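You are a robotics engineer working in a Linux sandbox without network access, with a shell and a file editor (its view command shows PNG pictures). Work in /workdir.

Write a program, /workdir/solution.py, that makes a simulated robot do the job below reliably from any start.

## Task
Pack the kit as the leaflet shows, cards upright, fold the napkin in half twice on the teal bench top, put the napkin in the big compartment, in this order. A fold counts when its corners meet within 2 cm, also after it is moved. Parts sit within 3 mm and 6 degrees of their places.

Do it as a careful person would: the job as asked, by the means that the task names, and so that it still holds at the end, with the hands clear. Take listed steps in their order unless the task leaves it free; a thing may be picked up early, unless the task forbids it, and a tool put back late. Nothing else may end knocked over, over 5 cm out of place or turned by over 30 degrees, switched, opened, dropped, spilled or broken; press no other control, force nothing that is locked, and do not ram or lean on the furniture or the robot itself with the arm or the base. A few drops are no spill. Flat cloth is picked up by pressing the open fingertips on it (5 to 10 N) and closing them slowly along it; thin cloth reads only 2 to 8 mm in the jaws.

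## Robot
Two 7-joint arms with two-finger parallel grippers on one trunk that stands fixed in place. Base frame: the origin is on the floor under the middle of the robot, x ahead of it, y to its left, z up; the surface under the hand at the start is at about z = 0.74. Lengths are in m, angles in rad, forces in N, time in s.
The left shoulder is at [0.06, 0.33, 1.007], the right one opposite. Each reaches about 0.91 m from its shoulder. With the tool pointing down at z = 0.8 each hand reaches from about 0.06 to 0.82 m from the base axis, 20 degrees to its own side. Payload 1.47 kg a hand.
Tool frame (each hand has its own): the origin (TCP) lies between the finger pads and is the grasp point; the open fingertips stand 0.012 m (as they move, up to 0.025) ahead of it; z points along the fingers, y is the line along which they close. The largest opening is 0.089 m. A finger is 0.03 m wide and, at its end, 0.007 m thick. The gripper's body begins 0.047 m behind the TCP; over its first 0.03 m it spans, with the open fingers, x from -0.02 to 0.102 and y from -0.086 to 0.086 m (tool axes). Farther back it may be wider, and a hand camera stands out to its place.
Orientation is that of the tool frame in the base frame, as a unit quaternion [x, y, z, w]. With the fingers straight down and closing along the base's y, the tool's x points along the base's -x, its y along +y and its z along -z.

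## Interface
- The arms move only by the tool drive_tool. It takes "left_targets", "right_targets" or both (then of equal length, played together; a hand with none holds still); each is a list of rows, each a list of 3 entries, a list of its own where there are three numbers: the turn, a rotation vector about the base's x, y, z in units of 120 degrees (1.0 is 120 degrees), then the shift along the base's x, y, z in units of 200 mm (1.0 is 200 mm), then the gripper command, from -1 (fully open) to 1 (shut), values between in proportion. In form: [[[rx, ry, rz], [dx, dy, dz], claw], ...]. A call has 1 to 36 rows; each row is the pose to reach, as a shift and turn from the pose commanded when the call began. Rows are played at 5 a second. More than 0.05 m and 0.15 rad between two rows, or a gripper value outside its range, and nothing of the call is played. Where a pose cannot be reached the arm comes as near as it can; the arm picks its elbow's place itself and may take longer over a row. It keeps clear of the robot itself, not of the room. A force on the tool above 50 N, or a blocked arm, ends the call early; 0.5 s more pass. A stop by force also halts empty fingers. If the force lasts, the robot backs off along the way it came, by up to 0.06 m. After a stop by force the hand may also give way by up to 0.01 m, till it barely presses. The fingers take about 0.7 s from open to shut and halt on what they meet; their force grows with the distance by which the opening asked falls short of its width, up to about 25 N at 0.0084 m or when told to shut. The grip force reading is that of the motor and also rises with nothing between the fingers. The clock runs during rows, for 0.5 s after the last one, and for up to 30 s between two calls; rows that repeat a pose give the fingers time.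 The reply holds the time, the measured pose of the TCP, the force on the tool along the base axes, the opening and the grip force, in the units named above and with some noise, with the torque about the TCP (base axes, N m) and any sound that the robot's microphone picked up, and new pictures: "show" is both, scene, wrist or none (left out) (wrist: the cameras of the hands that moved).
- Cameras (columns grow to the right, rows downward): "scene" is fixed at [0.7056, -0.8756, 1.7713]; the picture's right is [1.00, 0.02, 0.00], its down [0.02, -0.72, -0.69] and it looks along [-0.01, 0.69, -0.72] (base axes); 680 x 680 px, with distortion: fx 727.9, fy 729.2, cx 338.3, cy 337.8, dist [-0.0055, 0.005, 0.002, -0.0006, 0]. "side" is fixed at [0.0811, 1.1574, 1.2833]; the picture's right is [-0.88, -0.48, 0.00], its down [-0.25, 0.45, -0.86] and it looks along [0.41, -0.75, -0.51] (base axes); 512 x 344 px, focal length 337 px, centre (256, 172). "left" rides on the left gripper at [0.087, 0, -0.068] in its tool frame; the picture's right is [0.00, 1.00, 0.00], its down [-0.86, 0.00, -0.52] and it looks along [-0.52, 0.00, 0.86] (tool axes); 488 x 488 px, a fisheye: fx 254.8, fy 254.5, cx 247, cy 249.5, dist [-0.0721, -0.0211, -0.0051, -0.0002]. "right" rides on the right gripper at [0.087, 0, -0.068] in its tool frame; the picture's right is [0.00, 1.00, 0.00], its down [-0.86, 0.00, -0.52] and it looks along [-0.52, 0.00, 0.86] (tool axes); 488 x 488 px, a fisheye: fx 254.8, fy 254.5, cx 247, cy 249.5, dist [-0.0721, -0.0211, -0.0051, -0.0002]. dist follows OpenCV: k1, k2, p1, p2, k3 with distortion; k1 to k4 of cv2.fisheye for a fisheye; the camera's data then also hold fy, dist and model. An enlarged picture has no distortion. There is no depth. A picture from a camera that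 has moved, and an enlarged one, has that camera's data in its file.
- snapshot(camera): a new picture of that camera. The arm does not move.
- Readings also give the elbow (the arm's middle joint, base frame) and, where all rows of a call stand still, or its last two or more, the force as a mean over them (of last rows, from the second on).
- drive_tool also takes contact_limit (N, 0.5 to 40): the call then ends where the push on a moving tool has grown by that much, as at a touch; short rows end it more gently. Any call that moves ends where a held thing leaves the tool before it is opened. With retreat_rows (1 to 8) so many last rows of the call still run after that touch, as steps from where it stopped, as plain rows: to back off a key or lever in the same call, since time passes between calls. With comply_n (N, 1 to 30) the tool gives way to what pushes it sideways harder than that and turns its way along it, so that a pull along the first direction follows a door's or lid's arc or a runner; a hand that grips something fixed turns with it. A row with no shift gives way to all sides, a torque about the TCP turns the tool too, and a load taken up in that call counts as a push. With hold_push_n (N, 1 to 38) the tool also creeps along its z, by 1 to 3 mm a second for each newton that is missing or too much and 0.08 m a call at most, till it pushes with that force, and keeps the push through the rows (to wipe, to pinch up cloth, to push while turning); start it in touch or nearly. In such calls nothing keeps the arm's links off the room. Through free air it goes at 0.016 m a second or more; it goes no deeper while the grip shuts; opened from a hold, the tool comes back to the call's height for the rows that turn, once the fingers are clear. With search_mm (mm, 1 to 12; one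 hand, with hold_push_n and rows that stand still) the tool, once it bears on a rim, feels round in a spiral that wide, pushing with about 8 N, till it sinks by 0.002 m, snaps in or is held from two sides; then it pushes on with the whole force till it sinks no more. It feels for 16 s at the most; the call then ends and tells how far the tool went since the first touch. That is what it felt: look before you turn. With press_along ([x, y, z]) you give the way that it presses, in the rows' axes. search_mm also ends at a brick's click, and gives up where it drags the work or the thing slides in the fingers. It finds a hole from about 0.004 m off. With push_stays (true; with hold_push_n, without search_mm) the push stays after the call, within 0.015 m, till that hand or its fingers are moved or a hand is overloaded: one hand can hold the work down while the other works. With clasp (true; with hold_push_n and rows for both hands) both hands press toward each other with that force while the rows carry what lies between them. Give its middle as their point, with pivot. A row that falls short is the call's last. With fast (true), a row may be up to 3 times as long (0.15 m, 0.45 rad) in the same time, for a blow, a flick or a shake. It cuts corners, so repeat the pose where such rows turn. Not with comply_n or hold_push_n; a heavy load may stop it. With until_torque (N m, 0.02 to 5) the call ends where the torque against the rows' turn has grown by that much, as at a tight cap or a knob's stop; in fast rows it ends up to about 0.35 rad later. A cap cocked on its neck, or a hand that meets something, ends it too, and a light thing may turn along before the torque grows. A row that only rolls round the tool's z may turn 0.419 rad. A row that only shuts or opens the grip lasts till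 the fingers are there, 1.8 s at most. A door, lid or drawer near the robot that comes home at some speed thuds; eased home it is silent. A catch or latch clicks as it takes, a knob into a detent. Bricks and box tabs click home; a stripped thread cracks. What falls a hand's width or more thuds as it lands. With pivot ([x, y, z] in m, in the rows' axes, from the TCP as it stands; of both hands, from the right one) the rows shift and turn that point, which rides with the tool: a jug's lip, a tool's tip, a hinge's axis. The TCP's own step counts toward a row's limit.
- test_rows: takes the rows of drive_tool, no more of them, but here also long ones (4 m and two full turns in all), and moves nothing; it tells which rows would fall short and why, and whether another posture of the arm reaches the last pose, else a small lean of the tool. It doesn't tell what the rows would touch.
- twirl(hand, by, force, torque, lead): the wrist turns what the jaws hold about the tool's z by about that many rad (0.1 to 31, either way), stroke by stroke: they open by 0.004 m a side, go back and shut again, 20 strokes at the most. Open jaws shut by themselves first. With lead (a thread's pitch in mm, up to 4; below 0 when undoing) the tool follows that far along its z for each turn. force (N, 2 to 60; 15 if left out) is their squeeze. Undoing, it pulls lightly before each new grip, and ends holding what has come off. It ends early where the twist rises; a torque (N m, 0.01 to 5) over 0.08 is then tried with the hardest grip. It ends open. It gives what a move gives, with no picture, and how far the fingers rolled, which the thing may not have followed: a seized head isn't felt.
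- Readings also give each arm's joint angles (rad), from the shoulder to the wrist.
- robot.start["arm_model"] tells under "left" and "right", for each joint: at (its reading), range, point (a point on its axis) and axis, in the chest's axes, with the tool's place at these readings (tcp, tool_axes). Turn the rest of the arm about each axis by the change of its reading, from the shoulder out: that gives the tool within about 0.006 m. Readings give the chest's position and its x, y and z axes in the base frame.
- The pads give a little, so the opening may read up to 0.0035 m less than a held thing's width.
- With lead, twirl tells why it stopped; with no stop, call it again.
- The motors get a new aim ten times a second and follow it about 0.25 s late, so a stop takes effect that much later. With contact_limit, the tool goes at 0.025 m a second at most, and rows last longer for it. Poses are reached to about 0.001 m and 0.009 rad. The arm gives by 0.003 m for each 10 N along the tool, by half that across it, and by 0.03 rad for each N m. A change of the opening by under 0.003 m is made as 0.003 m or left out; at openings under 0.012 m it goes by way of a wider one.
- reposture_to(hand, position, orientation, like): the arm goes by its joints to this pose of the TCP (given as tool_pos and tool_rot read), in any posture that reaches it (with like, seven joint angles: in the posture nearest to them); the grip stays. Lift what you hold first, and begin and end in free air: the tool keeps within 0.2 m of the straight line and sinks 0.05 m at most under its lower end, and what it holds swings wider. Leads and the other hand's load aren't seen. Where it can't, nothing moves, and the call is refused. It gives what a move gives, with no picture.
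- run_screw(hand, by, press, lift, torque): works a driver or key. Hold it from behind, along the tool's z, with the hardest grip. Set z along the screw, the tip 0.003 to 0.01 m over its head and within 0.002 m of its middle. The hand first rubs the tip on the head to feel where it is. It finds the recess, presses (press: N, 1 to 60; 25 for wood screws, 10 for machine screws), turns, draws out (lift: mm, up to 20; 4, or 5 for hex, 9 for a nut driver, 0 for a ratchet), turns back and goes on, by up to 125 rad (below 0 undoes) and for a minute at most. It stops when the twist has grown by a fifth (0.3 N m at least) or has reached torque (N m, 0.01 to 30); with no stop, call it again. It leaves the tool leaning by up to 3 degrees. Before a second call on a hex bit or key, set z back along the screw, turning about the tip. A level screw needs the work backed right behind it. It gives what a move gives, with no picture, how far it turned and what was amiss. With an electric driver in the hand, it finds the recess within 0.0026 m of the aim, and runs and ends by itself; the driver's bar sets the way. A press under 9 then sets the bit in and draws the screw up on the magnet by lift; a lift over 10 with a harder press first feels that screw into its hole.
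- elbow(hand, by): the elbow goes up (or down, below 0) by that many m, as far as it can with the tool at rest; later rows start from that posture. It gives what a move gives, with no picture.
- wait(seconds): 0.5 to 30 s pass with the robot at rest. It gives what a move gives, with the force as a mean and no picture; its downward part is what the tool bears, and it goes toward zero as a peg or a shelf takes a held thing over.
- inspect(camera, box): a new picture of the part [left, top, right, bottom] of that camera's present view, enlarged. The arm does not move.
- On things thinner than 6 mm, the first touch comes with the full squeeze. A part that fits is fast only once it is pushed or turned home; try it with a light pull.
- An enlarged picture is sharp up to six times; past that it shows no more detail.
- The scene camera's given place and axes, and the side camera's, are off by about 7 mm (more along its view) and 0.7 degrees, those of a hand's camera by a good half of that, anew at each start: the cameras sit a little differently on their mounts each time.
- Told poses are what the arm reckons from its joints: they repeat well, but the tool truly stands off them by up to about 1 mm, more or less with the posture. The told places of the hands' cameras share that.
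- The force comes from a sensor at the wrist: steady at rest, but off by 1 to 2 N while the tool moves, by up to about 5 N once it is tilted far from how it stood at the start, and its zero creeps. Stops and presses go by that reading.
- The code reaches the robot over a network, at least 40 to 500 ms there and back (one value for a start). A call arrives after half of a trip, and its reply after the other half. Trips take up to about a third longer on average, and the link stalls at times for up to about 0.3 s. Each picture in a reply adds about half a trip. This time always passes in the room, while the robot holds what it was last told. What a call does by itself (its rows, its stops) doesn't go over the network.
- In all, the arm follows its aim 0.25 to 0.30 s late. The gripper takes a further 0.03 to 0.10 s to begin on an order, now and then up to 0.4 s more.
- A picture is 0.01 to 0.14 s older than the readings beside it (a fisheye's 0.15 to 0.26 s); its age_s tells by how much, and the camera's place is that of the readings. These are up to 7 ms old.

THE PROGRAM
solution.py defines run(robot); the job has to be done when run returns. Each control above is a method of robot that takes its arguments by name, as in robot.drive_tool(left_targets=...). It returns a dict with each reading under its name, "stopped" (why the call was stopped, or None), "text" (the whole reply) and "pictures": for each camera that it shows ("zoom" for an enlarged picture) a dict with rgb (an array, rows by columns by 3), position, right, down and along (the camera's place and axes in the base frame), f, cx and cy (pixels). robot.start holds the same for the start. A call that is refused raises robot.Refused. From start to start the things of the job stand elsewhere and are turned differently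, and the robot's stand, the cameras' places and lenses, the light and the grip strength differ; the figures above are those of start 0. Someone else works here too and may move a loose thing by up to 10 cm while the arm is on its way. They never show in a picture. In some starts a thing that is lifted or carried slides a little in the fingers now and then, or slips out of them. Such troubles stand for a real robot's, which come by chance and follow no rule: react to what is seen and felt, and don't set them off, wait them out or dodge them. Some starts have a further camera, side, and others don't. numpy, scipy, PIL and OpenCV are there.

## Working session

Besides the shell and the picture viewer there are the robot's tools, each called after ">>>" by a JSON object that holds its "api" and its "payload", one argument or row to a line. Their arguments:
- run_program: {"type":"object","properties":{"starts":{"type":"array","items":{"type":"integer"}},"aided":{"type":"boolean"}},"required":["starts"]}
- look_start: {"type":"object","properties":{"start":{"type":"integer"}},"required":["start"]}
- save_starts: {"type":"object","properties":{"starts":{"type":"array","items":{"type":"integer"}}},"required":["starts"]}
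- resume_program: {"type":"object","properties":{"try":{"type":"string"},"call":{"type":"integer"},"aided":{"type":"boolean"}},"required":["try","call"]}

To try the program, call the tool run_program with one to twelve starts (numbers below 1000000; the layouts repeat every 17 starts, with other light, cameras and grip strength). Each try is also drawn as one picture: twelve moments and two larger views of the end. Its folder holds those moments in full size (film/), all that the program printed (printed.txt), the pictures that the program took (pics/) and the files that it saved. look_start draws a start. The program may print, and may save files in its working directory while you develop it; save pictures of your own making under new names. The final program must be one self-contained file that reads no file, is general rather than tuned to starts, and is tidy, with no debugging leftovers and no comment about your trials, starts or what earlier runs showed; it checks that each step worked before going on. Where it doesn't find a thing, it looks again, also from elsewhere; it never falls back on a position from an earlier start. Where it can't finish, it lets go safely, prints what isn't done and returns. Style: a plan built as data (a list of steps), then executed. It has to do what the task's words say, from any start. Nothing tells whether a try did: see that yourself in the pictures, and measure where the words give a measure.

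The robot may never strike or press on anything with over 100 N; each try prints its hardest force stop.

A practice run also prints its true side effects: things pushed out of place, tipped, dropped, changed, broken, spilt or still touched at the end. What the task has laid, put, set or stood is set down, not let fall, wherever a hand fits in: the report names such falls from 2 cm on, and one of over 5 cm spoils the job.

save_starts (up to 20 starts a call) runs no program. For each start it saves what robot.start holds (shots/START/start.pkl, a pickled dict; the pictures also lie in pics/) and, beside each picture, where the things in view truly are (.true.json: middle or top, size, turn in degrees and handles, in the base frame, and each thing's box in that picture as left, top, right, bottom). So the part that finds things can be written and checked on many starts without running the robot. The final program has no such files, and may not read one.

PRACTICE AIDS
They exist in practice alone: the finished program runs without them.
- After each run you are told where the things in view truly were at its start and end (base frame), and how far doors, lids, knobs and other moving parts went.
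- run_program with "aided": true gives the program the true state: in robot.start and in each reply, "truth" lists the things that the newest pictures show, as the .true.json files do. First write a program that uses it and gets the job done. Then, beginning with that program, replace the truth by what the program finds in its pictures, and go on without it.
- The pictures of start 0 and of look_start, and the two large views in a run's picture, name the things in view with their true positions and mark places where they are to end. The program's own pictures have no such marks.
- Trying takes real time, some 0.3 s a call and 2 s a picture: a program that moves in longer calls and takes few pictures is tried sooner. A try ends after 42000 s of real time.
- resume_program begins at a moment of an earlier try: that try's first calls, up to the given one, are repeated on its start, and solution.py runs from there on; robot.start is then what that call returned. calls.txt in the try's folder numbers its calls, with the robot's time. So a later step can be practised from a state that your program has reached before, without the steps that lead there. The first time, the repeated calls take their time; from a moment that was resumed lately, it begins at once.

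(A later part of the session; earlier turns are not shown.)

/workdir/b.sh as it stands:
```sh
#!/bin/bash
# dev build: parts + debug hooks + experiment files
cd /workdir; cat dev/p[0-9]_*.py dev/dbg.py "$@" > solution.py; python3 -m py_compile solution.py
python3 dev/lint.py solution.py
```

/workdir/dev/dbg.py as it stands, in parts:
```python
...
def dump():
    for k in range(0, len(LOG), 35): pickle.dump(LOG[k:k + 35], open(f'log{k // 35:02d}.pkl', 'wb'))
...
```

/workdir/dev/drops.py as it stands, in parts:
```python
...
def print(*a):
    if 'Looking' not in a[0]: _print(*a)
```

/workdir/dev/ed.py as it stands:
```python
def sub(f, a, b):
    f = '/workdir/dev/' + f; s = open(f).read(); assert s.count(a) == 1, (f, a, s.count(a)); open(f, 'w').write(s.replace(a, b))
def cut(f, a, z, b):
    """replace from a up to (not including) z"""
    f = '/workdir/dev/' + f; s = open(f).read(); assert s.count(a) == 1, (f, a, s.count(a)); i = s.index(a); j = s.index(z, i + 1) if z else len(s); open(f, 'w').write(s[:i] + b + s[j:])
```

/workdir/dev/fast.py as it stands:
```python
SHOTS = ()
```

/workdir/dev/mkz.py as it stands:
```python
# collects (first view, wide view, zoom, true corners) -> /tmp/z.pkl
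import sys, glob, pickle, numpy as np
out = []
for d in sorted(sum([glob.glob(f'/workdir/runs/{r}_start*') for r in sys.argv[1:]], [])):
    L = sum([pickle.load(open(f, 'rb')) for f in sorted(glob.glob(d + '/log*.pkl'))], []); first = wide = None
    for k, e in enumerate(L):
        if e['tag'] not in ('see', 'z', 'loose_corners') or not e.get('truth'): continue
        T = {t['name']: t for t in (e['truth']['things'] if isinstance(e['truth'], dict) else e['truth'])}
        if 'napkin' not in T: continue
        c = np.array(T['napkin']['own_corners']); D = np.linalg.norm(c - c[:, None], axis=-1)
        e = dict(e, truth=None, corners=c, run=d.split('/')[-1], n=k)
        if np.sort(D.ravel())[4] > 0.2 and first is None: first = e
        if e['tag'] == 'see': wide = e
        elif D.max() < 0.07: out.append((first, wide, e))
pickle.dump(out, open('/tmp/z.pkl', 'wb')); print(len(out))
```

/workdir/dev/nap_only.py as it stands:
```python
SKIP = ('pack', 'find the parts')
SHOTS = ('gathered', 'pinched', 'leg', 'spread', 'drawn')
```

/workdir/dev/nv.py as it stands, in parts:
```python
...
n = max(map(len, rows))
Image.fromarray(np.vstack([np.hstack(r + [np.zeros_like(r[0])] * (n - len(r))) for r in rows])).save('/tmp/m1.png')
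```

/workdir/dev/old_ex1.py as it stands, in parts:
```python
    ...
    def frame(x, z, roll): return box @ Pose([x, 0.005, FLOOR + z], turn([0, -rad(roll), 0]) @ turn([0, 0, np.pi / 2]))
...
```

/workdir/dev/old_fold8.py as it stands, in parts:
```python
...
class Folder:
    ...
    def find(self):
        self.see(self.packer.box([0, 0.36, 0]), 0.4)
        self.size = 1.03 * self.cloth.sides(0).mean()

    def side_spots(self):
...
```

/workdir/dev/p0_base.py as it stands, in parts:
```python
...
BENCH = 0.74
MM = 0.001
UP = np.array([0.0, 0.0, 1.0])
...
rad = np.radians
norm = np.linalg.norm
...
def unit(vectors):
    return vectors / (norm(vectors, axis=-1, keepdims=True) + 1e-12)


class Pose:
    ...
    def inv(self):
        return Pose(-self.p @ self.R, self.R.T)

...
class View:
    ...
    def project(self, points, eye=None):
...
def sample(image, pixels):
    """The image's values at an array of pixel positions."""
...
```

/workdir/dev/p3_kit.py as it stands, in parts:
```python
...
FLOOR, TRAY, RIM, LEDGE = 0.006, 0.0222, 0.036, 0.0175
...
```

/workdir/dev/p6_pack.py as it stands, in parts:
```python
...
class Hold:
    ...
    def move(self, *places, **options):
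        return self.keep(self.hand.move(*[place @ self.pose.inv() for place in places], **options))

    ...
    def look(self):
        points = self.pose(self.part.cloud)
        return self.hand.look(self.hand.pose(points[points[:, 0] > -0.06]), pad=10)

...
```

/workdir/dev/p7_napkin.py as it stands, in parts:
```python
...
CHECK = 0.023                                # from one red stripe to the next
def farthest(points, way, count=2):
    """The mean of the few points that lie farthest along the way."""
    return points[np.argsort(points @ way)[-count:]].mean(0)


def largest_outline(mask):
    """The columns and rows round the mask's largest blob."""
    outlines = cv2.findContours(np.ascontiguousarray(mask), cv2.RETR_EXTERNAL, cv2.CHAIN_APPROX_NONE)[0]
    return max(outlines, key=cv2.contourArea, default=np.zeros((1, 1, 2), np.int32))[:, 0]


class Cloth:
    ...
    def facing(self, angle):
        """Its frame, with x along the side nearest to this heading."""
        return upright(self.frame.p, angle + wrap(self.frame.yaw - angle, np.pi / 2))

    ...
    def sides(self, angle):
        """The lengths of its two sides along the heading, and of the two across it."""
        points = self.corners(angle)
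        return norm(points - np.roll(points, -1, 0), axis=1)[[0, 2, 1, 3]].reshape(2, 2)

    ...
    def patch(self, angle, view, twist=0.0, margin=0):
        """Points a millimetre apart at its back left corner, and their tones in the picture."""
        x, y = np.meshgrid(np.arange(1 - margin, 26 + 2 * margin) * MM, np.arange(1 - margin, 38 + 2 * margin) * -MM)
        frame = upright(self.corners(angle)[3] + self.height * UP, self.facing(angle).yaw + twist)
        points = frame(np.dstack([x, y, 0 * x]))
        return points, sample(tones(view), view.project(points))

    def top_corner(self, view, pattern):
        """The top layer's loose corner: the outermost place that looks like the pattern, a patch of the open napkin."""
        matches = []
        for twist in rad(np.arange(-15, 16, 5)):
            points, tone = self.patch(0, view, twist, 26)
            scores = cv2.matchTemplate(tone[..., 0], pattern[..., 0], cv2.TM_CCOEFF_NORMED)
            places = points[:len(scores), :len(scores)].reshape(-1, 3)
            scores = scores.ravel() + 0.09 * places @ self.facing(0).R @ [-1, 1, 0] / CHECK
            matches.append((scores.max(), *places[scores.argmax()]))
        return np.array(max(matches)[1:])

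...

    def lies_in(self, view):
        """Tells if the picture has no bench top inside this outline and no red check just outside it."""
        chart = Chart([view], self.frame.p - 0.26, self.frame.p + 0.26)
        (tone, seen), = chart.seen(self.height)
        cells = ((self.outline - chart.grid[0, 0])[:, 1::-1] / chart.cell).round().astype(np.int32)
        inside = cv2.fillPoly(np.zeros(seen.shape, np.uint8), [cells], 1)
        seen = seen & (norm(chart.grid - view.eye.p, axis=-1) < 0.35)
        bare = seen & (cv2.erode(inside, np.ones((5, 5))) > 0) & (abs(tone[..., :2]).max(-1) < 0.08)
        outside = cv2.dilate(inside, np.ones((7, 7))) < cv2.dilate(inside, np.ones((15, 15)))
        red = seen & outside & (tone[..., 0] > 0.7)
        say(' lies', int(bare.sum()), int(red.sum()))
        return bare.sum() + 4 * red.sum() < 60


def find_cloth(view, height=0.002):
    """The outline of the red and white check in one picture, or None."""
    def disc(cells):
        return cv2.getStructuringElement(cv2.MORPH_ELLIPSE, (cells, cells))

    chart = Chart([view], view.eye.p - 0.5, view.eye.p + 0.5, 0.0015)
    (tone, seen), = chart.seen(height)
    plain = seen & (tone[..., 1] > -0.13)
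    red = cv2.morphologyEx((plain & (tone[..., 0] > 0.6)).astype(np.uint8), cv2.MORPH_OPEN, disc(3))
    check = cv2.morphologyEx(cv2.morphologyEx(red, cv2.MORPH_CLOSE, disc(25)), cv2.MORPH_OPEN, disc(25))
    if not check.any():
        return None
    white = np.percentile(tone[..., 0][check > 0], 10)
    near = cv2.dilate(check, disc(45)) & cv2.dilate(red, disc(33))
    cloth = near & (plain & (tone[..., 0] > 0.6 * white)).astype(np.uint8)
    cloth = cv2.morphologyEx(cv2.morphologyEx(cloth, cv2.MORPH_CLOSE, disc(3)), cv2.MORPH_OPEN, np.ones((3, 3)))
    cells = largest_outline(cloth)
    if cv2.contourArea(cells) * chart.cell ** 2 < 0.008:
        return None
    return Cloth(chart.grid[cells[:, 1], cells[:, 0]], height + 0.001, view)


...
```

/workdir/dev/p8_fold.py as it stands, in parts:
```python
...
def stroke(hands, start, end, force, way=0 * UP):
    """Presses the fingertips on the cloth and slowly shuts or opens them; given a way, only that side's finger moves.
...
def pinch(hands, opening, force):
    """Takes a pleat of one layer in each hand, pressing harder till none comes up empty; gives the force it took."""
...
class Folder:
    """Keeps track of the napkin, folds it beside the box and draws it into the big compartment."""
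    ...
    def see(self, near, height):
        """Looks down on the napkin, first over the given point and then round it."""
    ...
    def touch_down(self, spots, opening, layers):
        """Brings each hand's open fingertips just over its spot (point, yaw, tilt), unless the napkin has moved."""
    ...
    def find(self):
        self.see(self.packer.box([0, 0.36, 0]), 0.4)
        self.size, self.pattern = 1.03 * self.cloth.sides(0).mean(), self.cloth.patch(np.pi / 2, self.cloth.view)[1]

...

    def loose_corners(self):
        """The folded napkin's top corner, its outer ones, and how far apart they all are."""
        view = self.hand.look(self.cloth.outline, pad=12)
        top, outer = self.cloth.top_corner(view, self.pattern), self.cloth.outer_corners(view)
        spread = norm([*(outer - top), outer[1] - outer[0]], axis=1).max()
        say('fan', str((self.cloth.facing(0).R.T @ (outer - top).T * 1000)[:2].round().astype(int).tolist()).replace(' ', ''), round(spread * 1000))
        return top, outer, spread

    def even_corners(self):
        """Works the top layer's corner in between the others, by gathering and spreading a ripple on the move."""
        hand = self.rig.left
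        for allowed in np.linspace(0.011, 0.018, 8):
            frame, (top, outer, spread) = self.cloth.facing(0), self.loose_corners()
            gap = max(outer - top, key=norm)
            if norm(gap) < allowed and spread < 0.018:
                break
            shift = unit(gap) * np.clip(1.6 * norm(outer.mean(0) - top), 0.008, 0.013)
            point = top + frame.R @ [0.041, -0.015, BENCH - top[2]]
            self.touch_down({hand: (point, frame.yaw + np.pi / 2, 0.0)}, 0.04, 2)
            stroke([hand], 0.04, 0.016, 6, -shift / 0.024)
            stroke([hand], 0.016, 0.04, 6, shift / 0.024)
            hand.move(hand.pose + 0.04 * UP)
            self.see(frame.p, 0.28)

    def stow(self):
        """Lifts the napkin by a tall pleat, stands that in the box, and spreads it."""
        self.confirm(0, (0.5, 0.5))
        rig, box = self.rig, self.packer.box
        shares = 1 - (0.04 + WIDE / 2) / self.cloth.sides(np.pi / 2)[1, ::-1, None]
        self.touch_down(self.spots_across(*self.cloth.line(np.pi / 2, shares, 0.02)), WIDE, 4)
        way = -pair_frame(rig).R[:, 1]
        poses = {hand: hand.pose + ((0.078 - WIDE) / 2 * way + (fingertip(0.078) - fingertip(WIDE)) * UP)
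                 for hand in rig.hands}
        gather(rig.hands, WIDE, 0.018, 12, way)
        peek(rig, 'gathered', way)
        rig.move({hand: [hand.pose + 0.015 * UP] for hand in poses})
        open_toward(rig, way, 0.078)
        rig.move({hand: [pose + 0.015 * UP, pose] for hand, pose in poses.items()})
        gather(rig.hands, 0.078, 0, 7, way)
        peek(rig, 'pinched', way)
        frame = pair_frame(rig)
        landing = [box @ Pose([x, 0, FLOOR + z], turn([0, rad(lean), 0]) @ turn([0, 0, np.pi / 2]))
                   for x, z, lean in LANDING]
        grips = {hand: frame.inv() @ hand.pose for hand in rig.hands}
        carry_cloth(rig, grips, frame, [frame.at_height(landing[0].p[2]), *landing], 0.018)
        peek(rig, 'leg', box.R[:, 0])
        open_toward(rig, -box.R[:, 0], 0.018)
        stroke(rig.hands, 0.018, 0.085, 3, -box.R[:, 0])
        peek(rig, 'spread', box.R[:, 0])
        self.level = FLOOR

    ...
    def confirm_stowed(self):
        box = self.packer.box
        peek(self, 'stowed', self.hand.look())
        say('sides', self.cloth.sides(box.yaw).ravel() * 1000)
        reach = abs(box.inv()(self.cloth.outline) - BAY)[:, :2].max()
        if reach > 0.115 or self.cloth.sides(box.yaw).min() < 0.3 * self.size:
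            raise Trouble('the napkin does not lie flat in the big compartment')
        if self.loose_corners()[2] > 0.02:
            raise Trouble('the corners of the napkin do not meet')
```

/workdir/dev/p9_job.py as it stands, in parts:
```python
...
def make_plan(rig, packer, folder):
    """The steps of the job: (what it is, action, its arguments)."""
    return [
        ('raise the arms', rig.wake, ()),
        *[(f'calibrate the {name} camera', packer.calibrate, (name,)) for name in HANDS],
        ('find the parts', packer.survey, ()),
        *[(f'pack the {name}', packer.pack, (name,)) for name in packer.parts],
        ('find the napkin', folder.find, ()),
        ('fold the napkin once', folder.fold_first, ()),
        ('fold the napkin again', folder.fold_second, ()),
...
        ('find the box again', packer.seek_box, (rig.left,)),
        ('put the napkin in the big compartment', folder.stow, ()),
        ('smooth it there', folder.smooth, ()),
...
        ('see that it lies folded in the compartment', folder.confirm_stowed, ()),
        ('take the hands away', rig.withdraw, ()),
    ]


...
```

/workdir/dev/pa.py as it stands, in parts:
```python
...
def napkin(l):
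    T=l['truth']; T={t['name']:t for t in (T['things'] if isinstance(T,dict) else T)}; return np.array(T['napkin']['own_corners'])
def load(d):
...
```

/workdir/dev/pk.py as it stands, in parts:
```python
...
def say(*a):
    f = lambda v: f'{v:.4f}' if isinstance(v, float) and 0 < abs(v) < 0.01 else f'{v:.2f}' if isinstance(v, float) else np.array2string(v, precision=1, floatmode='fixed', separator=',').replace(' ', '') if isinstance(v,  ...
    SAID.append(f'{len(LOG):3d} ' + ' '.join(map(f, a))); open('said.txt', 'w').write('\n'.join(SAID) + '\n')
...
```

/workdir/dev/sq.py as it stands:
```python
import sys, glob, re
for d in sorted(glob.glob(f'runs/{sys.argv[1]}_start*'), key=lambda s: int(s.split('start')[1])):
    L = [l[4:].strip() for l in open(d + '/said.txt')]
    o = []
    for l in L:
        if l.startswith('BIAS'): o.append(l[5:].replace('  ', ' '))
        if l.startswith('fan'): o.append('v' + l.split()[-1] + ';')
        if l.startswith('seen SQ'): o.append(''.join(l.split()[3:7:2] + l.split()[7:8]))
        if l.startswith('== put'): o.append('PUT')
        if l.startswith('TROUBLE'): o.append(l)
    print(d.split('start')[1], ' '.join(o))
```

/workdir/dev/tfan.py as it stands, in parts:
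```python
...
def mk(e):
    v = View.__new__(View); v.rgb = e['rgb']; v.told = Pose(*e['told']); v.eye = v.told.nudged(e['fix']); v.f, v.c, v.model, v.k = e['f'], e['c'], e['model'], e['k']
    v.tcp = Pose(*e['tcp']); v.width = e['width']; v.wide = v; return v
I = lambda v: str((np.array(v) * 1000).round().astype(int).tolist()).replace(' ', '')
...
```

```bash
cd /workdir; python3 dev/sq.py 117; grep -n "stroke" runs/117_start152/said.txt | grep -v None | cut -c1-200; grep -n -i "force" runs/117_start152/calls.txt | head -3 | cut -c1-200
```

```text
145 -4.00 B [1.9,-4.1] 90 B [-1.2,-6.3] 94 B [-0.5,-8.2] 105 B [-1.9,-8.1] 107 [12,17,13][-5,-12,-10]21 v22; [12,9,5][-3,-7,-5]13 v14; [7,0,-4][-2,-3,-1]11 v8; PUT [8,6,19][-1,-4,-10]22 v22; [11,2,13][-1,-2,-7]15 v14; [11,-1,4][-3,-1,-4]12 v14; [6,2,0][-2,0,-1]13 v7; v7;
146 -4.00 A [6.7,0.5] 92 A [-0.3,-0.0] 95 [16,27,25][-4,-16,-14]32 v31; [14,19,17][-3,-13,-10]23 v23; [14,17,11][-2,-10,-6]19 v16; [13,14,1][-2,-10,-5]17 v13; PUT [12,11,-7][-3,-11,-1]21 v11; [6,3,-15][-1,-9,1]21 v6; v6;
147 3.00 B [-1.4,1.2] 97 [21,3,-1][-12,6,8]29 v30; [12,-6,-9][-9,9,11]29 v30; [12,-2,-5][-9,6,9]24 v25; [9,-9,-11][-8,8,10]27 v28; [11,-5,-8][-10,6,8]27 v26; [9,-11,-14][-7,9,11]29 v30; [12,-6,-9][-9,6,9]27 v28; [10,-12,-14][-8,8,10]30 v31; [12,-7,-9][-9,6,9]27 PUT [8,-8,-10][-8,7,10]26 v24; [13,-2,-5][-11,5,8]26 v23; [10,-7,-9][-9,6,9]26 v24; [11,-11,-13][-8,10,12]31 v28; [11,-6,-9][-8,8,9]26 v26; [9,-12,-15][-7,10,13]31 v29; [10,-10,-12][-8,8,10]28 v27; [11,-15,-18][-7,9,11]35 v32; [12,-11,-14][-8,8,10]31 v29; TROUBLE the corners of the napkin do not meet
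148 -4.00 A [5.5,-1.0] 94 A [0.3,-0.7] 98 [9,15,12][-3,-9,-6]18 v20; [2,8,6][0,-6,-3]10 v13; [-5,2,-1][2,-3,0]9 v9; PUT [-5,6,5][2,-8,-4]15 v16; [-5,2,2][4,-5,-1]12 v9; v13;
149 3.00 B [-6.1,-1.4] 90 B [-2.1,-7.8] 98 B [0.6,-8.7] 108 B [-1.1,-7.8] 108 [12,13,10][-4,-11,-8]17 v13; [3,4,1][-1,-9,-6]10 v5; PUT [10,10,8][-4,-11,-10]15 v11; [7,1,-1][-2,-8,-6]9 v9; v9;
150 -4.00 B [4.7,-0.6] 89 B [4.0,0.9] 92 B [2.7,0.9] 91 B [4.4,0.2] 90 [14,23,22][-5,-10,-7]25 v26; [12,13,14][-6,-8,-5]15 v19; [9,3,2][-4,-2,1]9 v13; PUT [7,3,2][-2,0,3]7 v11; v11;
151 3.00 A [-6.3,4.4] 91 A [-3.4,-4.1] 84 A [-3.2,-4.1] 83 A [-2.4,-3.9] 79 [12,9,3][-6,-3,1]13 v17; [5,-1,-6][-3,0,5]14 v15; PUT [5,3,3][-4,1,5]9 v10; v10;
152 -4.00 B [5.9,-1.2] 92 B [0.8,-3.8] 95 B [0.9,-4.6] 96 B [0.2,-5.9] 97 [16,18,15][-6,-16,-13]24 v18; [14,14,7][-5,-15,-11]21 v17; [13,14,7][-6,-15,-11]21 v15; [13,13,6][-7,-16,-11]21 v17; [13,13,7][-6,-15,-11]20 v16; [13,14,6][-6,-15,-11]20 v16; PUT [10,10,-4][-5,-16,-4]19 v12; [11,10,-11][-5,-16,-1]26 v13; [5,2,-17][-3,-13,0]23 v7; v7;
```

```bash
cd /workdir && cat > dev/ops.py <<'E'
# true corner moves between successive overhead views of the folded napkin
import sys, glob, pickle, numpy as np
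out = {}
for d in sorted(sum([glob.glob(f'/workdir/runs/{r}_start*') for r in sys.argv[1:]], [])):
    L = sum([pickle.load(open(f, 'rb')) for f in sorted(glob.glob(d + '/log*.pkl'))], []); S = []
    for e in L:
        if e['tag'] != 'see' or not e.get('truth'): continue
        T = {t['name']: t for t in (e['truth']['things'] if isinstance(e['truth'], dict) else e['truth'])}
        if 'napkin' not in T: continue
        c = np.array(T['napkin']['own_corners'])[[1, 2, 3, 0]] * 1000
        if np.linalg.norm(c - c[:, None], axis=-1).max() < 70 and (not S or abs(c - S[-1]).max() > 0.5): S.append(c)
    if S: out[d.split('/')[-1]] = np.array(S)
pickle.dump(out, open('/tmp/ops.pkl', 'wb')); print(len(out))
E
python3 dev/ops.py 090 091 092 093 094 095 096 097 098 115 117; python3 - <<'E'
import pickle,numpy as np
O=pickle.load(open('/tmp/ops.pkl','rb')); I=lambda v:str(np.array(v).round().astype(int).tolist()).replace(' ','')
import collections; print(collections.Counter(k[:3] for k in O))
for k,S in O.items():
    if k[:3]!='117': continue
    lv=S[:,:,2].min(1)>744
    print(k[-3:],' '.join('PUT' if lv[i]!=lv[i+1] else I((S[i+1]-S[i])[:,0]) for i in range(min(len(S)-1,9))))
E
grep stroke runs/117_start152/said.txt | tail -12 | cut -c1-90; grep -n -i "50 N\|stopped" runs/117_start152/calls.txt | head -4 | cut -c1-160
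```

```text
56
Counter({'092': 8, '093': 8, '094': 8, '097': 8, '098': 8, '115': 8, '117': 8})
145 [-9,-9,-1,-1] [-10,-5,-1,-1] PUT [-9,-12,-5,-3] [-11,-11,-8,-2] [-5,0,-8,-1]
146 [-13,-11,-4,-5] [-9,-9,-6,-2] [-12,-11,-9,-2] PUT [-13,-7,-5,-5]
147 [-11,-2,-2,-3] [6,6,2,2] [-7,-4,0,-1] [7,4,3,4] [-5,-2,1,1] [7,4,2,2] [-5,-3,1,0] [7,5,2,2] PUT
148 [-10,-3,-3,-3] [-8,-1,-1,-1] PUT [-4,-4,0,-1]
149 [-12,-3,-3,-3] PUT [-11,-8,-1,-1]
150 [-10,-9,0,-1] [-11,-7,0,1] PUT
151 [-13,-5,-3,-3] PUT
152 [-11,-9,-7,-3] [-11,-10,-10,-10] [-11,-11,-10,-10] [-10,-10,-9,-10] [-11,-10,-10,-9] PUT [-7,-8,-7,0] [-8,-2,1,-2]
 41  stroke None [(0.0399, 1.0, 7.1)] 4
 45  stroke None [(0.0144, 0.9, 7.6)] 3
 45  stroke None [(0.0396, 0.2, 5.6)] 3
 49  stroke None [(0.0144, 1.3, 5.3)] 3
 49  stroke None [(0.0396, 0.7, 7.6)] 3
 54  stroke None [(0.0171, 1.9, 13.9), (0.0168, 1.9, 11.0)] 5
 54  stroke None [(0.0072, 21.4, 7.6), (0.0075, 23.0, 7.3)] 5
 54  stroke None [(0.0855, 1.7, 3.1), (0.0852, 1.4, 3.9)] 5
 58  stroke None [(0.0153, 1.8, 6.8)] 4
 58  stroke None [(0.0396, 0.1, 5.3)] 3
 62  stroke None [(0.0159, 0.7, 5.9)] 3
 62  stroke None [(0.0399, 0.1, 5.6)] 4
```

```bash
cd /workdir && python3 - <<'E'
import pickle,numpy as np
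O=pickle.load(open('/tmp/ops.pkl','rb')); I=lambda v:str(np.array(v).round().astype(int).tolist()).replace(' ','')[1:-1]
M=lambda c:int(round(np.linalg.norm(c-c[:,None],axis=-1).max()))
for k,S in O.items():
    if k[:3] in('117','115'): continue
    lv=S[:,:,2].min(1)>744
    print(k[1:3],k.split('start')[1],' '.join(('P ' if i and lv[i]!=lv[i-1] else '')+I((S[i][0]-S[i])[1:,0])+'/'+I((S[i][0]-S[i])[1:,1])+f'={M(S[i])}' for i in range(len(S))))
E
```

```text
92 102 12,30,26/3,14,11=33 P 6,20,18/1,11,8=23 -9,6,3/-2,9,6=19
92 103 1,2,0/0,-1,-3=4 P 9,8,7/10,7,5=13
92 104 10,10,8/4,5,1=11 5,5,3/3,3,0=6 P -1,-2,-3/1,0,-2=4
92 89 12,18,15/5,5,2=19 -4,1,-2/4,4,1=6 P -3,8,8/1,6,5=12
92 90 14,26,24/6,17,14=31 P 6,19,17/1,17,14=25 8,19,16/3,20,17=28
92 91 1,1,0/0,-3,-5=5 P 7,5,5/5,-1,-2=9
92 92 12,18,15/2,15,12=23 1,5,3/3,17,14=18 P -7,-4,-6/-1,12,10=13
92 93 13,17,15/2,3,0=17 0,3,1/-1,1,-2=4 P -6,5,4/-4,2,-1=13
93 100 11,12,-3/7,7,-3=18 7,7,-8/3,4,-6=18 P 7,7,-9/1,3,-7=19
93 101 14,4,1/7,-2,-6=18 3,-7,-10/-1,-10,-13=18 P -4,-5,-6/-2,-9,-11=13
93 94 10,5,1/9,5,-2=14 6,1,-2/5,1,-6=14 P -5,-8,-8/0,-3,-6=10
93 95 15,-1,-4/7,-10,-12=27 6,-9,-12/2,-14,-17=26 P -6,-13,-14/-2,-18,-18=23
93 96 7,3,-3/1,6,0=10 P 9,7,7/3,5,0=9
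93 97 9,8,2/4,12,8=15 -1,-2,-8/-3,5,0=8 P -2,-10,-18/-2,10,-4=18
93 98 9,-1,-4/1,-5,-8=16 P 11,9,8/3,-3,-6=11 3,1,0/-4,-10,-13=13
93 99 16,14,12/8,4,0=18 3,3,1/7,-1,-5=12 P -12,-9,-15/5,-2,-7=17
94 105 12,14,11/4,10,5=17 7,9,6/0,6,1=11 P 11,10,10/3,7,4=13 3,3,2/-4,0,-3=5
94 106 16,21,19/4,12,8=24 3,8,6/-2,6,2=10 P -1,-3,-3/-1,5,2=7
94 107 14,14,12/3,12,9=19 1,1,-1/-3,5,2=8 P -2,-2,-3/-1,9,6=10
94 108 5,2,1/1,0,-2=5 P 8,4,2/5,0,-2=9
94 109 7,11,7/2,11,7=16 P 7,4,3/6,16,13=17
94 110 13,11,9/6,7,3=14 5,2,0/1,2,-2=6 P -3,-5,-7/2,2,-1=7
94 111 12,11,10/4,3,1=13 1,0,-2/-2,-3,-6=7 P -3,-4,-5/-2,-4,-7=9
94 112 13,20,19/2,17,15=26 -2,10,9/0,12,10=17 P 6,8,7/5,7,5=11
97 102 14,12,9/5,6,2=15 6,4,2/0,1,-3=6 P -2,-3,-6/-2,-4,-5=8
97 113 5,13,9/2,3,1=13 -4,4,0/-5,-3,-6=8 P -2,10,8/-2,5,1=14
97 114 2,0,-4/-2,5,2=7 P 6,6,5/1,11,9=13
97 120 15,9,3/9,-12,-15=27 P 4,1,-1/4,-22,-25=29
97 21 8,11,8/1,1,-4=11 0,3,-1/-2,-2,-7=8 P -4,2,1/-2,0,-4=7
97 80 2,-1,-4/-1,-5,-9=10 P 9,8,7/5,1,-1=10
97 90 12,25,17/-1,-2,-7=25 P 7,18,17/1,6,1=19 11,13,13/5,6,2=14 8,8,9/2,1,-6=29
97 95 21,16,12/7,-4,-8=22 7,2,-2/0,-11,-14=17 P 5,3,2/1,-13,-16=17
98 35 5,6,3/3,2,-1=7 P 6,5,18/4,4,5=19 -3,-4,8/-4,-3,-2=12
98 36 17,24,6/8,13,4=27 6,13,-4/4,8,-1=19 P -3,9,-9/2,8,0=20
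98 37 16,17,14/3,5,2=18 3,10,8/-2,4,1=11 P 8,19,19/4,11,10=22 -1,9,9/-3,3,3=12
98 38 12,13,11/2,6,2=14 -3,-2,-4/-4,0,-3=5 P -5,-7,-10/-4,-1,-4=11
98 39 10,11,10/4,4,1=12 -2,-1,-2/-4,-4,-7=8 P -3,-4,-4/-2,-1,-4=6
98 40 11,17,15/3,16,14=23 2,7,6/1,14,13=16 P -3,-4,-5/0,14,12=15
98 41 16,14,12/5,6,3=17 7,5,3/0,1,-1=7 P 11,11,9/3,5,3=12 5,4,2/1,3,1=5
98 42 -1,4,1/-3,6,4=10 P 4,7,5/4,15,12=17
```

```bash
cd /workdir/dev && cat > e_.py <<'E'
from ed import *
cut('p7_napkin.py', "    def top_corner(self", "    def lies_in(self, view):", '')
sub('p7_napkin.py', "def find_cloth(view", '''class Fan:
    """The loose corners of the folded napkin, in its frame: the top layer's, the hindmost and the leftmost.

    The pattern is the check's redness at the top layer's corner, as it was seen on the open napkin.
    """

    def __init__(self, cloth, view, pattern):
        self.frame = cloth.facing(0)
        matches = [self.match(*cloth.patch(0, view, twist, 26), pattern) for twist in rad(np.arange(-15, 16, 5))]
        self.top = np.array(max(matches)[1:])
        points, tone = cloth.patch(0, view, margin=36)
        redness, inner = tone[..., 0], tone[-40:, -40:, 0]
        mask = ((tone[..., 1] > -0.13) & (redness > 0.6 * np.percentile(inner, 10))).astype(np.uint8)
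        columns, rows = largest_outline(cv2.morphologyEx(mask[:75, :75], cv2.MORPH_OPEN, np.ones((3, 3)))).T
        outline = self.frame.inv()(points[rows, columns]) * [1, 1, 0]
        self.hind, self.left = farthest(outline, [-1, 0.28, 0]), farthest(outline, [-0.35, 1, 0])
        self.spread = norm([self.hind - self.top, self.left - self.top, self.left - self.hind], axis=1).max()
        # The upper half's hem is unlike the pattern's first whole stripe, the lower half's hem is like it.
        hem = (norm(outline - self.hind, axis=1) <= CHECK) & (outline[:, 1] <= self.hind[1])
        contrast = redness[rows[hem], columns[hem] + 2].mean() - inner.mean()
        self.upper_behind = contrast * (pattern[:, 7:14].mean() - pattern.mean()) < 0
        self.contrast = contrast  # dev

    def match(self, points, tone, pattern):
        """The score and place of the best match with the pattern, where the outermost of like places wins."""
        scores = cv2.matchTemplate(tone[..., 0], pattern, cv2.TM_CCOEFF_NORMED)
        places = self.frame.inv()(points[:len(scores), :len(scores)]).reshape(-1, 3) * [1, 1, 0]
        scores = scores.ravel() + 0.09 * places @ [-1, 1, 0] / CHECK
        return (scores.max(), *places[scores.argmax()])


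def find_cloth(view''')
sub('p8_fold.py', "        self.size, self.pattern = 1.03 * self.cloth.sides(0).mean(), self.cloth.patch(np.pi / 2, self.cloth.view)[1]", "        self.size = 1.03 * self.cloth.sides(0).mean()\n        self.pattern = self.cloth.patch(np.pi / 2, self.cloth.view)[1][..., 0]")
cut('p8_fold.py', "    def loose_corners(self):", "    def stow(self):", '''    def loose_corners(self):
        dev_fan = Fan(self.cloth, self.hand.look(self.cloth.outline, pad=12), self.pattern)  # dev
        say('fan', str((np.array([dev_fan.hind, dev_fan.left] - dev_fan.top) * 1000)[:, :2].round().astype(int).tolist()).replace(' ', ''), 'LU'[int(dev_fan.upper_behind)] + str(round(dev_fan.spread * 1000)))
        return dev_fan  # dev
        return Fan(self.cloth, self.hand.look(self.cloth.outline, pad=12), self.pattern)

    def tighten(self, allowed):
        """Draws the top layer's corner out toward the others by a small pleat, while it falls short of them."""
        hand = self.rig.left
        for limit in (allowed, max(allowed, 0.016), 0.018):
            fan = self.loose_corners()
            short, aside = fan.top[0] - fan.hind[0], fan.left[1] - fan.top[1]
            if short < 0.008 or norm(fan.top - fan.hind) < limit:
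                break
            say('op pinch')
            self.touch_down({hand: (fan.frame(fan.top + [0.04, -0.02, 0]), fan.frame.yaw + np.pi / 2, 0.0)}, 0.026, 3)
            force = pinch([hand], 0.026, 4.5)
            if force:
                way = fan.frame.R @ [-1, np.clip(aside / short - 0.6, -0.5, 0.1), 0]
                pulled = hand.pose + min(short - 0.004, 0.012) * way
                hand.move(hand.pose + 0.004 * UP, pulled + 0.004 * UP, pulled + -0.004 * UP, pace=0.005)
                stroke([hand], 0, 0.026, force)
            hand.move(hand.pose + 0.04 * UP)
            self.see(fan.frame.p, 0.28)

    def even_halves(self, allowed):
        """Works the upper half's corner toward the lower one's, by gathering and spreading a ripple on the move."""
        hand = self.rig.left
        for limit in np.linspace(allowed, 0.019, 6):
            fan = self.loose_corners()
            far = max(fan.top, fan.left, key=lambda corner: norm(corner - fan.hind))
            if fan.spread < limit or (fan.upper_behind and norm(far - fan.top) < 0.004):
                break
            say('op push' if fan.upper_behind else 'op pull')
            way = 0.54 * fan.frame.R @ unit(far - fan.hind) * (1 if fan.upper_behind else -1)
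            self.touch_down({hand: (fan.frame(fan.top + [0.041, -0.015, 0]), fan.frame.yaw + np.pi / 2, 0.0)}, 0.04, 2)
            stroke([hand], 0.04, 0.016, 6, -way)
            stroke([hand], 0.016, 0.04, 6, way)
            hand.move(hand.pose + 0.04 * UP)
            self.see(fan.frame.p, 0.28)

''')
sub('p8_fold.py', "self.loose_corners()[2] > 0.02", "self.loose_corners().spread > 0.02")
sub('p9_job.py', "('even its corners', folder.even_corners, ()),", "('tighten its top layer', folder.tighten, (0.012,)),\n        ('even its halves', folder.even_halves, (0.014,)),")
sub('p9_job.py', "('even its corners there', folder.even_corners, ()),", "('even its halves there', folder.even_halves, (0.015,)),\n        ('tighten its top layer there', folder.tighten, (0.016,)),")
E
python3 e_.py; cat > tz.py <<'E'
from tfan import *
from PIL import Image
Z=pickle.load(open('/tmp/z.pkl','rb')); E=[]; ims=[]; cache={}; CT=[]
for first,wide,e in Z[::int(sys.argv[1])]:
    c=e['corners'][[1,2,3,0]]; level = FLOOR * (c[:, 2].min() > BENCH + 0.004)
    if e['run'] not in cache: v=mk(first); cache[e['run']]=find_cloth(v).patch(np.pi/2, v)[1][...,0]
    pat=cache[e['run']]; w=mk(wide); z=mk(e); z.wide=w
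    cl=find_cloth(w, level+0.002); f=cl.facing(0); t=f.inv()(c)[:,:2]; F=Fan(cl,z,pat)
    top=F.top[:2]; out=np.array([F.hind,F.left])[:,:2]
    near=norm(out[:,None]-t,axis=-1).argmin(1); oe=out-t[near]
    a,b=F.spread, norm(c-c[:,None],axis=-1).max(); lead=t[2:,0].min()-t[:2,0].min(); CT.append((lead*1000,F.contrast))
    E.append([level>0,*(top-t[0])*1000,*oe.mean(0)*1000,(a-b)*1000])
    if (abs(a-b)>0.005 and max(a,b)>.016) or abs(top-t[0]).max()>.005 or abs(oe).max()>.006 or (a>.014 and F.upper_behind!=(near[0]<2)):
        print(len(ims), e['run'],e['n'],int(level>0),'true',I(t-t[0])[7:],'top',I(top-t[0]),'out',I(out-t[0]),I([a,b]),round(float(F.contrast),2))
        m=t.mean(0); x,y=np.meshgrid(m[0]+np.arange(-30,50,1/3)*MM, m[1]-np.arange(-30,50,1/3)*MM)
        im=sample(z.rgb, z.project(f(np.dstack([x,y,0*x+cl.height])))).astype(np.uint8).copy(); P=lambda q:(int((q[0]-m[0]+.03)*3000), int((m[1]-q[1]+.03)*3000))
        for k in range(4): p=P(t[k]); cv2.circle(im,p,2,(255,255,0),-1); cv2.putText(im,str(k+1),(p[0]-12,p[1]-3),0,.45,(255,255,0),1)
        for q in out: cv2.circle(im,P(q),3,(0,255,0),1)
        cv2.circle(im,P(top),5,(0,0,255),1); ims.append(im)
E=np.array(E); np.set_printoptions(precision=1, suppress=True); CT=np.array(CT)
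for l in (0,1): print(l,(E[:,0]==l).sum(), np.median(E[E[:,0]==l],0)[1:], E[E[:,0]==l].std(0)[1:])
for lo,hi in ((-99,-4),(-4,-2),(-2,0),(0,2),(2,4),(4,99)):
    m=(CT[:,0]>lo)&(CT[:,0]<=hi)
    if m.any(): print(lo,hi,m.sum(),np.percentile(CT[m,1],[0,50,100]).round(2).tolist())
if ims:
    ims=ims[:15]; ims+=[ims[0]*0]*(-len(ims)%5)
    Image.fromarray(np.vstack([np.hstack(ims[i:i+5]) for i in range(0,len(ims),5)])).save('/tmp/m1.png')
E
python3 mkz.py 115 117; python3 tz.py 1; tail -5 ../runs/117_start152/calls.txt | cut -c1-150; grep -c . ../runs/117_start152/calls.txt;  grep -v "stroke\|seen\|fan\|lies\|arrived\|BIAS\|centre\|pinch " ../runs/117_start152/said.txt | cut -c1-110 | head -40
```

```text
166
0 115_start137 46 1 true [22,8],[6,-2],[8,1]] top [1,0] out [[1,-1],[12,4]] [12,23] -0.17
1 115_start137 55 1 true [22,9],[9,-3],[10,1]] top [1,-1] out [[-1,-2],[11,4]] [13,24] -0.15
2 115_start137 58 1 true [24,9],[11,-2],[12,2]] top [1,0] out [[0,-1],[13,5]] [14,25] -0.14
3 115_start137 67 1 true [27,8],[12,-2],[13,2]] top [3,0] out [[1,-3],[3,0]] [4,28] -0.15
4 115_start139 30 0 true [-14,-2],[-12,-5],[-9,0]] top [0,-4] out [[-14,-5],[-10,-2]] [14,14] -0.17
5 115_start144 29 0 true [-12,-9],[-13,-9],[-10,-4]] top [1,-3] out [[-13,-11],[1,0]] [18,16] -0.17
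6 117_start146 40 0 true [-14,-2],[-17,-10],[-11,-6]] top [-1,0] out [[-16,-7],[-14,-2]] [16,19] -0.01
7 117_start146 49 1 true [-12,-3],[-11,-11],[7,-1]] top [0,-1] out [[-11,-4],[-11,-3]] [11,21] -0.11
8 117_start146 53 1 true [-6,-1],[-3,-9],[15,1]] top [-1,0] out [[-6,-3],[-1,0]] [6,21] -0.12
9 117_start146 56 1 true [-6,-1],[-3,-9],[15,1]] top [-1,0] out [[-6,-3],[-4,-1]] [6,21] -0.11
10 117_start150 34 0 true [-14,-5],[-23,-10],[-22,-7]] top [2,0] out [[-23,-10],[-6,-2]] [26,25] 0.24
11 117_start150 38 0 true [-12,-6],[-13,-8],[-14,-5]] top [2,0] out [[-14,-9],[0,0]] [19,15] -0.06
12 117_start152 31 0 true [-16,-6],[-18,-16],[-15,-13]] top [0,0] out [[-16,-7],[0,-1]] [18,24] -0.17
13 117_start152 39 0 true [-13,-6],[-14,-15],[-7,-11]] top [1,0] out [[-13,-7],[1,0]] [15,21] -0.18
14 117_start152 56 1 true [-10,-5],[-10,-16],[4,-4]] top [0,-1] out [[-10,-6],[0,-1]] [12,19] -0.16
15 117_start152 60 1 true [-11,-5],[-10,-16],[11,-1]] top [1,0] out [[-11,-6],[1,0]] [13,26] -0.18
16 117_start152 64 1 true [-5,-3],[-2,-13],[17,0]] top [1,-1] out [[-5,-4],[1,-1]] [7,23] -0.17
17 117_start152 67 1 true [-5,-3],[-2,-13],[17,0]] top [1,-1] out [[-5,-4],[1,-1]] [7,23] -0.17
0 55 [ 0.9 -0.2  0.3 -0.7  0.4] [1.  1.5 0.9 0.8 2.5]
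1 111 [ 1.1  0.2  0.3 -0.3 -0.1] [1.2 1.5 0.8 0.9 5. ]
-99 -4 18 [0.06, 0.19, 0.27]
-4 -2 7 [-0.18, -0.11, 0.17]
-2 0 23 [-0.21, -0.16, -0.06]
0 2 28 [-0.23, -0.16, -0.06]
2 4 27 [-0.24, -0.14, 0.05]
4 99 63 [-0.27, -0.16, 0.02]
346 554.6 s drive_tool
347 556.3 s drive_tool
348 558.1 s drive_tool
349 560.6 s drive_tool
350 562.2 s drive_tool
350
  0 == raise the arms 0
  0 == calibrate the left camera 7
  1  spot 0.93 None
  7 left cal [3.3,-3.6,0.2,-3.4,5.4,-1.2] 0.97
  7 fix [[3.338, -3.589, 0.152, -3.352, 5.425, -1.228], [0.0, 0.0, 0.0, 0.0, 0.0, 0.0]] [0.6196, -0.1339, 0.74
  7 == calibrate the right camera 32
  8  spot 0.78 [3.8,-2.5,0.0]
 14 right cal [-1.3,1.0,4.1,2.7,-6.7,8.2] 0.89
 14 fix [[3.338, -3.589, 0.152, -3.352, 5.425, -1.228], [-1.286, 1.008, 4.141, 2.701, -6.747, 8.166]] [0.6204,
 14 == find the napkin 66
 16 == fold the napkin once 85
 17 taut 0.28 2.68
 17 HANG fwd [-4.0,-4.0,-2.0,-6.0] len [146.0,147.0,149.0,145.0] z 178
 17 hang STRIP lower-top A [-6,4] B [-7,1]
 17 laid STRIP lower-top A [-6,-1] B [-7,-5]
 19 excess [5.9,3.3,-0.3,-1.7]
 19 == fold the napkin again 149
 20   STOP 3 stopped in row 3 (left hand): the held thing left the tool; the commanded pose is now the measure
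 25 pinched SQUARE along [13,-181,-182] across [-5,-14,-13] MAX 194 0.33 201
 27   STOP 4 stopped in row 1 (right hand): the force on the tool passed its limit at 50 N (the readings are f
 28   STOP 1 stopped in row 1 (right hand): the force on the tool passed its limit at 50 N (the readings are f
 29 HANG fwd [-27.0,-21.0,1.0,4.0] len [77.0,100.0,106.0,106.0] z 147
 29 hang SQUARE along [23,29,29] across [-7,-15,-14] MAX 45 0.08 246
 29 laid SQUARE along [17,19,17] across [-5,-15,-12] MAX 24 0.22 251
 31 == even its corners 272
 32  UNWIND left True [-36.0,-30.0,54.0,126.0,22.0,69.0,51.0] [27.0,-15.0,1.0,127.0,-4.0,65.0,73.0]
 52 == find the box again 410
 53  spot 0.86 [1.4,0.5,0.0]
 53 == put the napkin in the big compartment 416
 53 excess [4.4,-5.4,-0.2,-6.2]
 54 gathered SQUARE along [11,11,4] across [-4,-13,-9] MAX 17 0.14 447
 54 pinched SQUARE along [12,12,3] across [-2,-12,-6] MAX 17 0.10 458
 54 leg SQUARE along [14,13,0] across [-4,-14,-3] MAX 19 0.10 468
 54 spread SQUARE along [11,9,-4] across [-7,-17,-4] MAX 19 0.21 474
 54 == smooth it there 474
 54 drawn SQUARE along [10,9,-4] across [-6,-16,-4] MAX 18 0.23 482
 56 == even its corners there 498
 67 stowed SQUARE along [5,0,-17] across [-3,-13,2] MAX 23 0.23 551
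 67 sides [143.6,146.4,150.2,152.7]
 68 == take the hands away 551
```

```bash
cd /workdir && ./b.sh dev/pk.py dev/full.py dev/nap_only.py dev/fast.py; sed -i "s/        if l.startswith('fan'): o.append('v' + l.split()\[-1\] + ';')/        if l.startswith('fan') and not o[-1].endswith(';'): o.append(l.split()[-1] + ';')\n        if l.startswith('op'): o.append(l[3:])/" dev/sq.py
```

```text
(no output)
```

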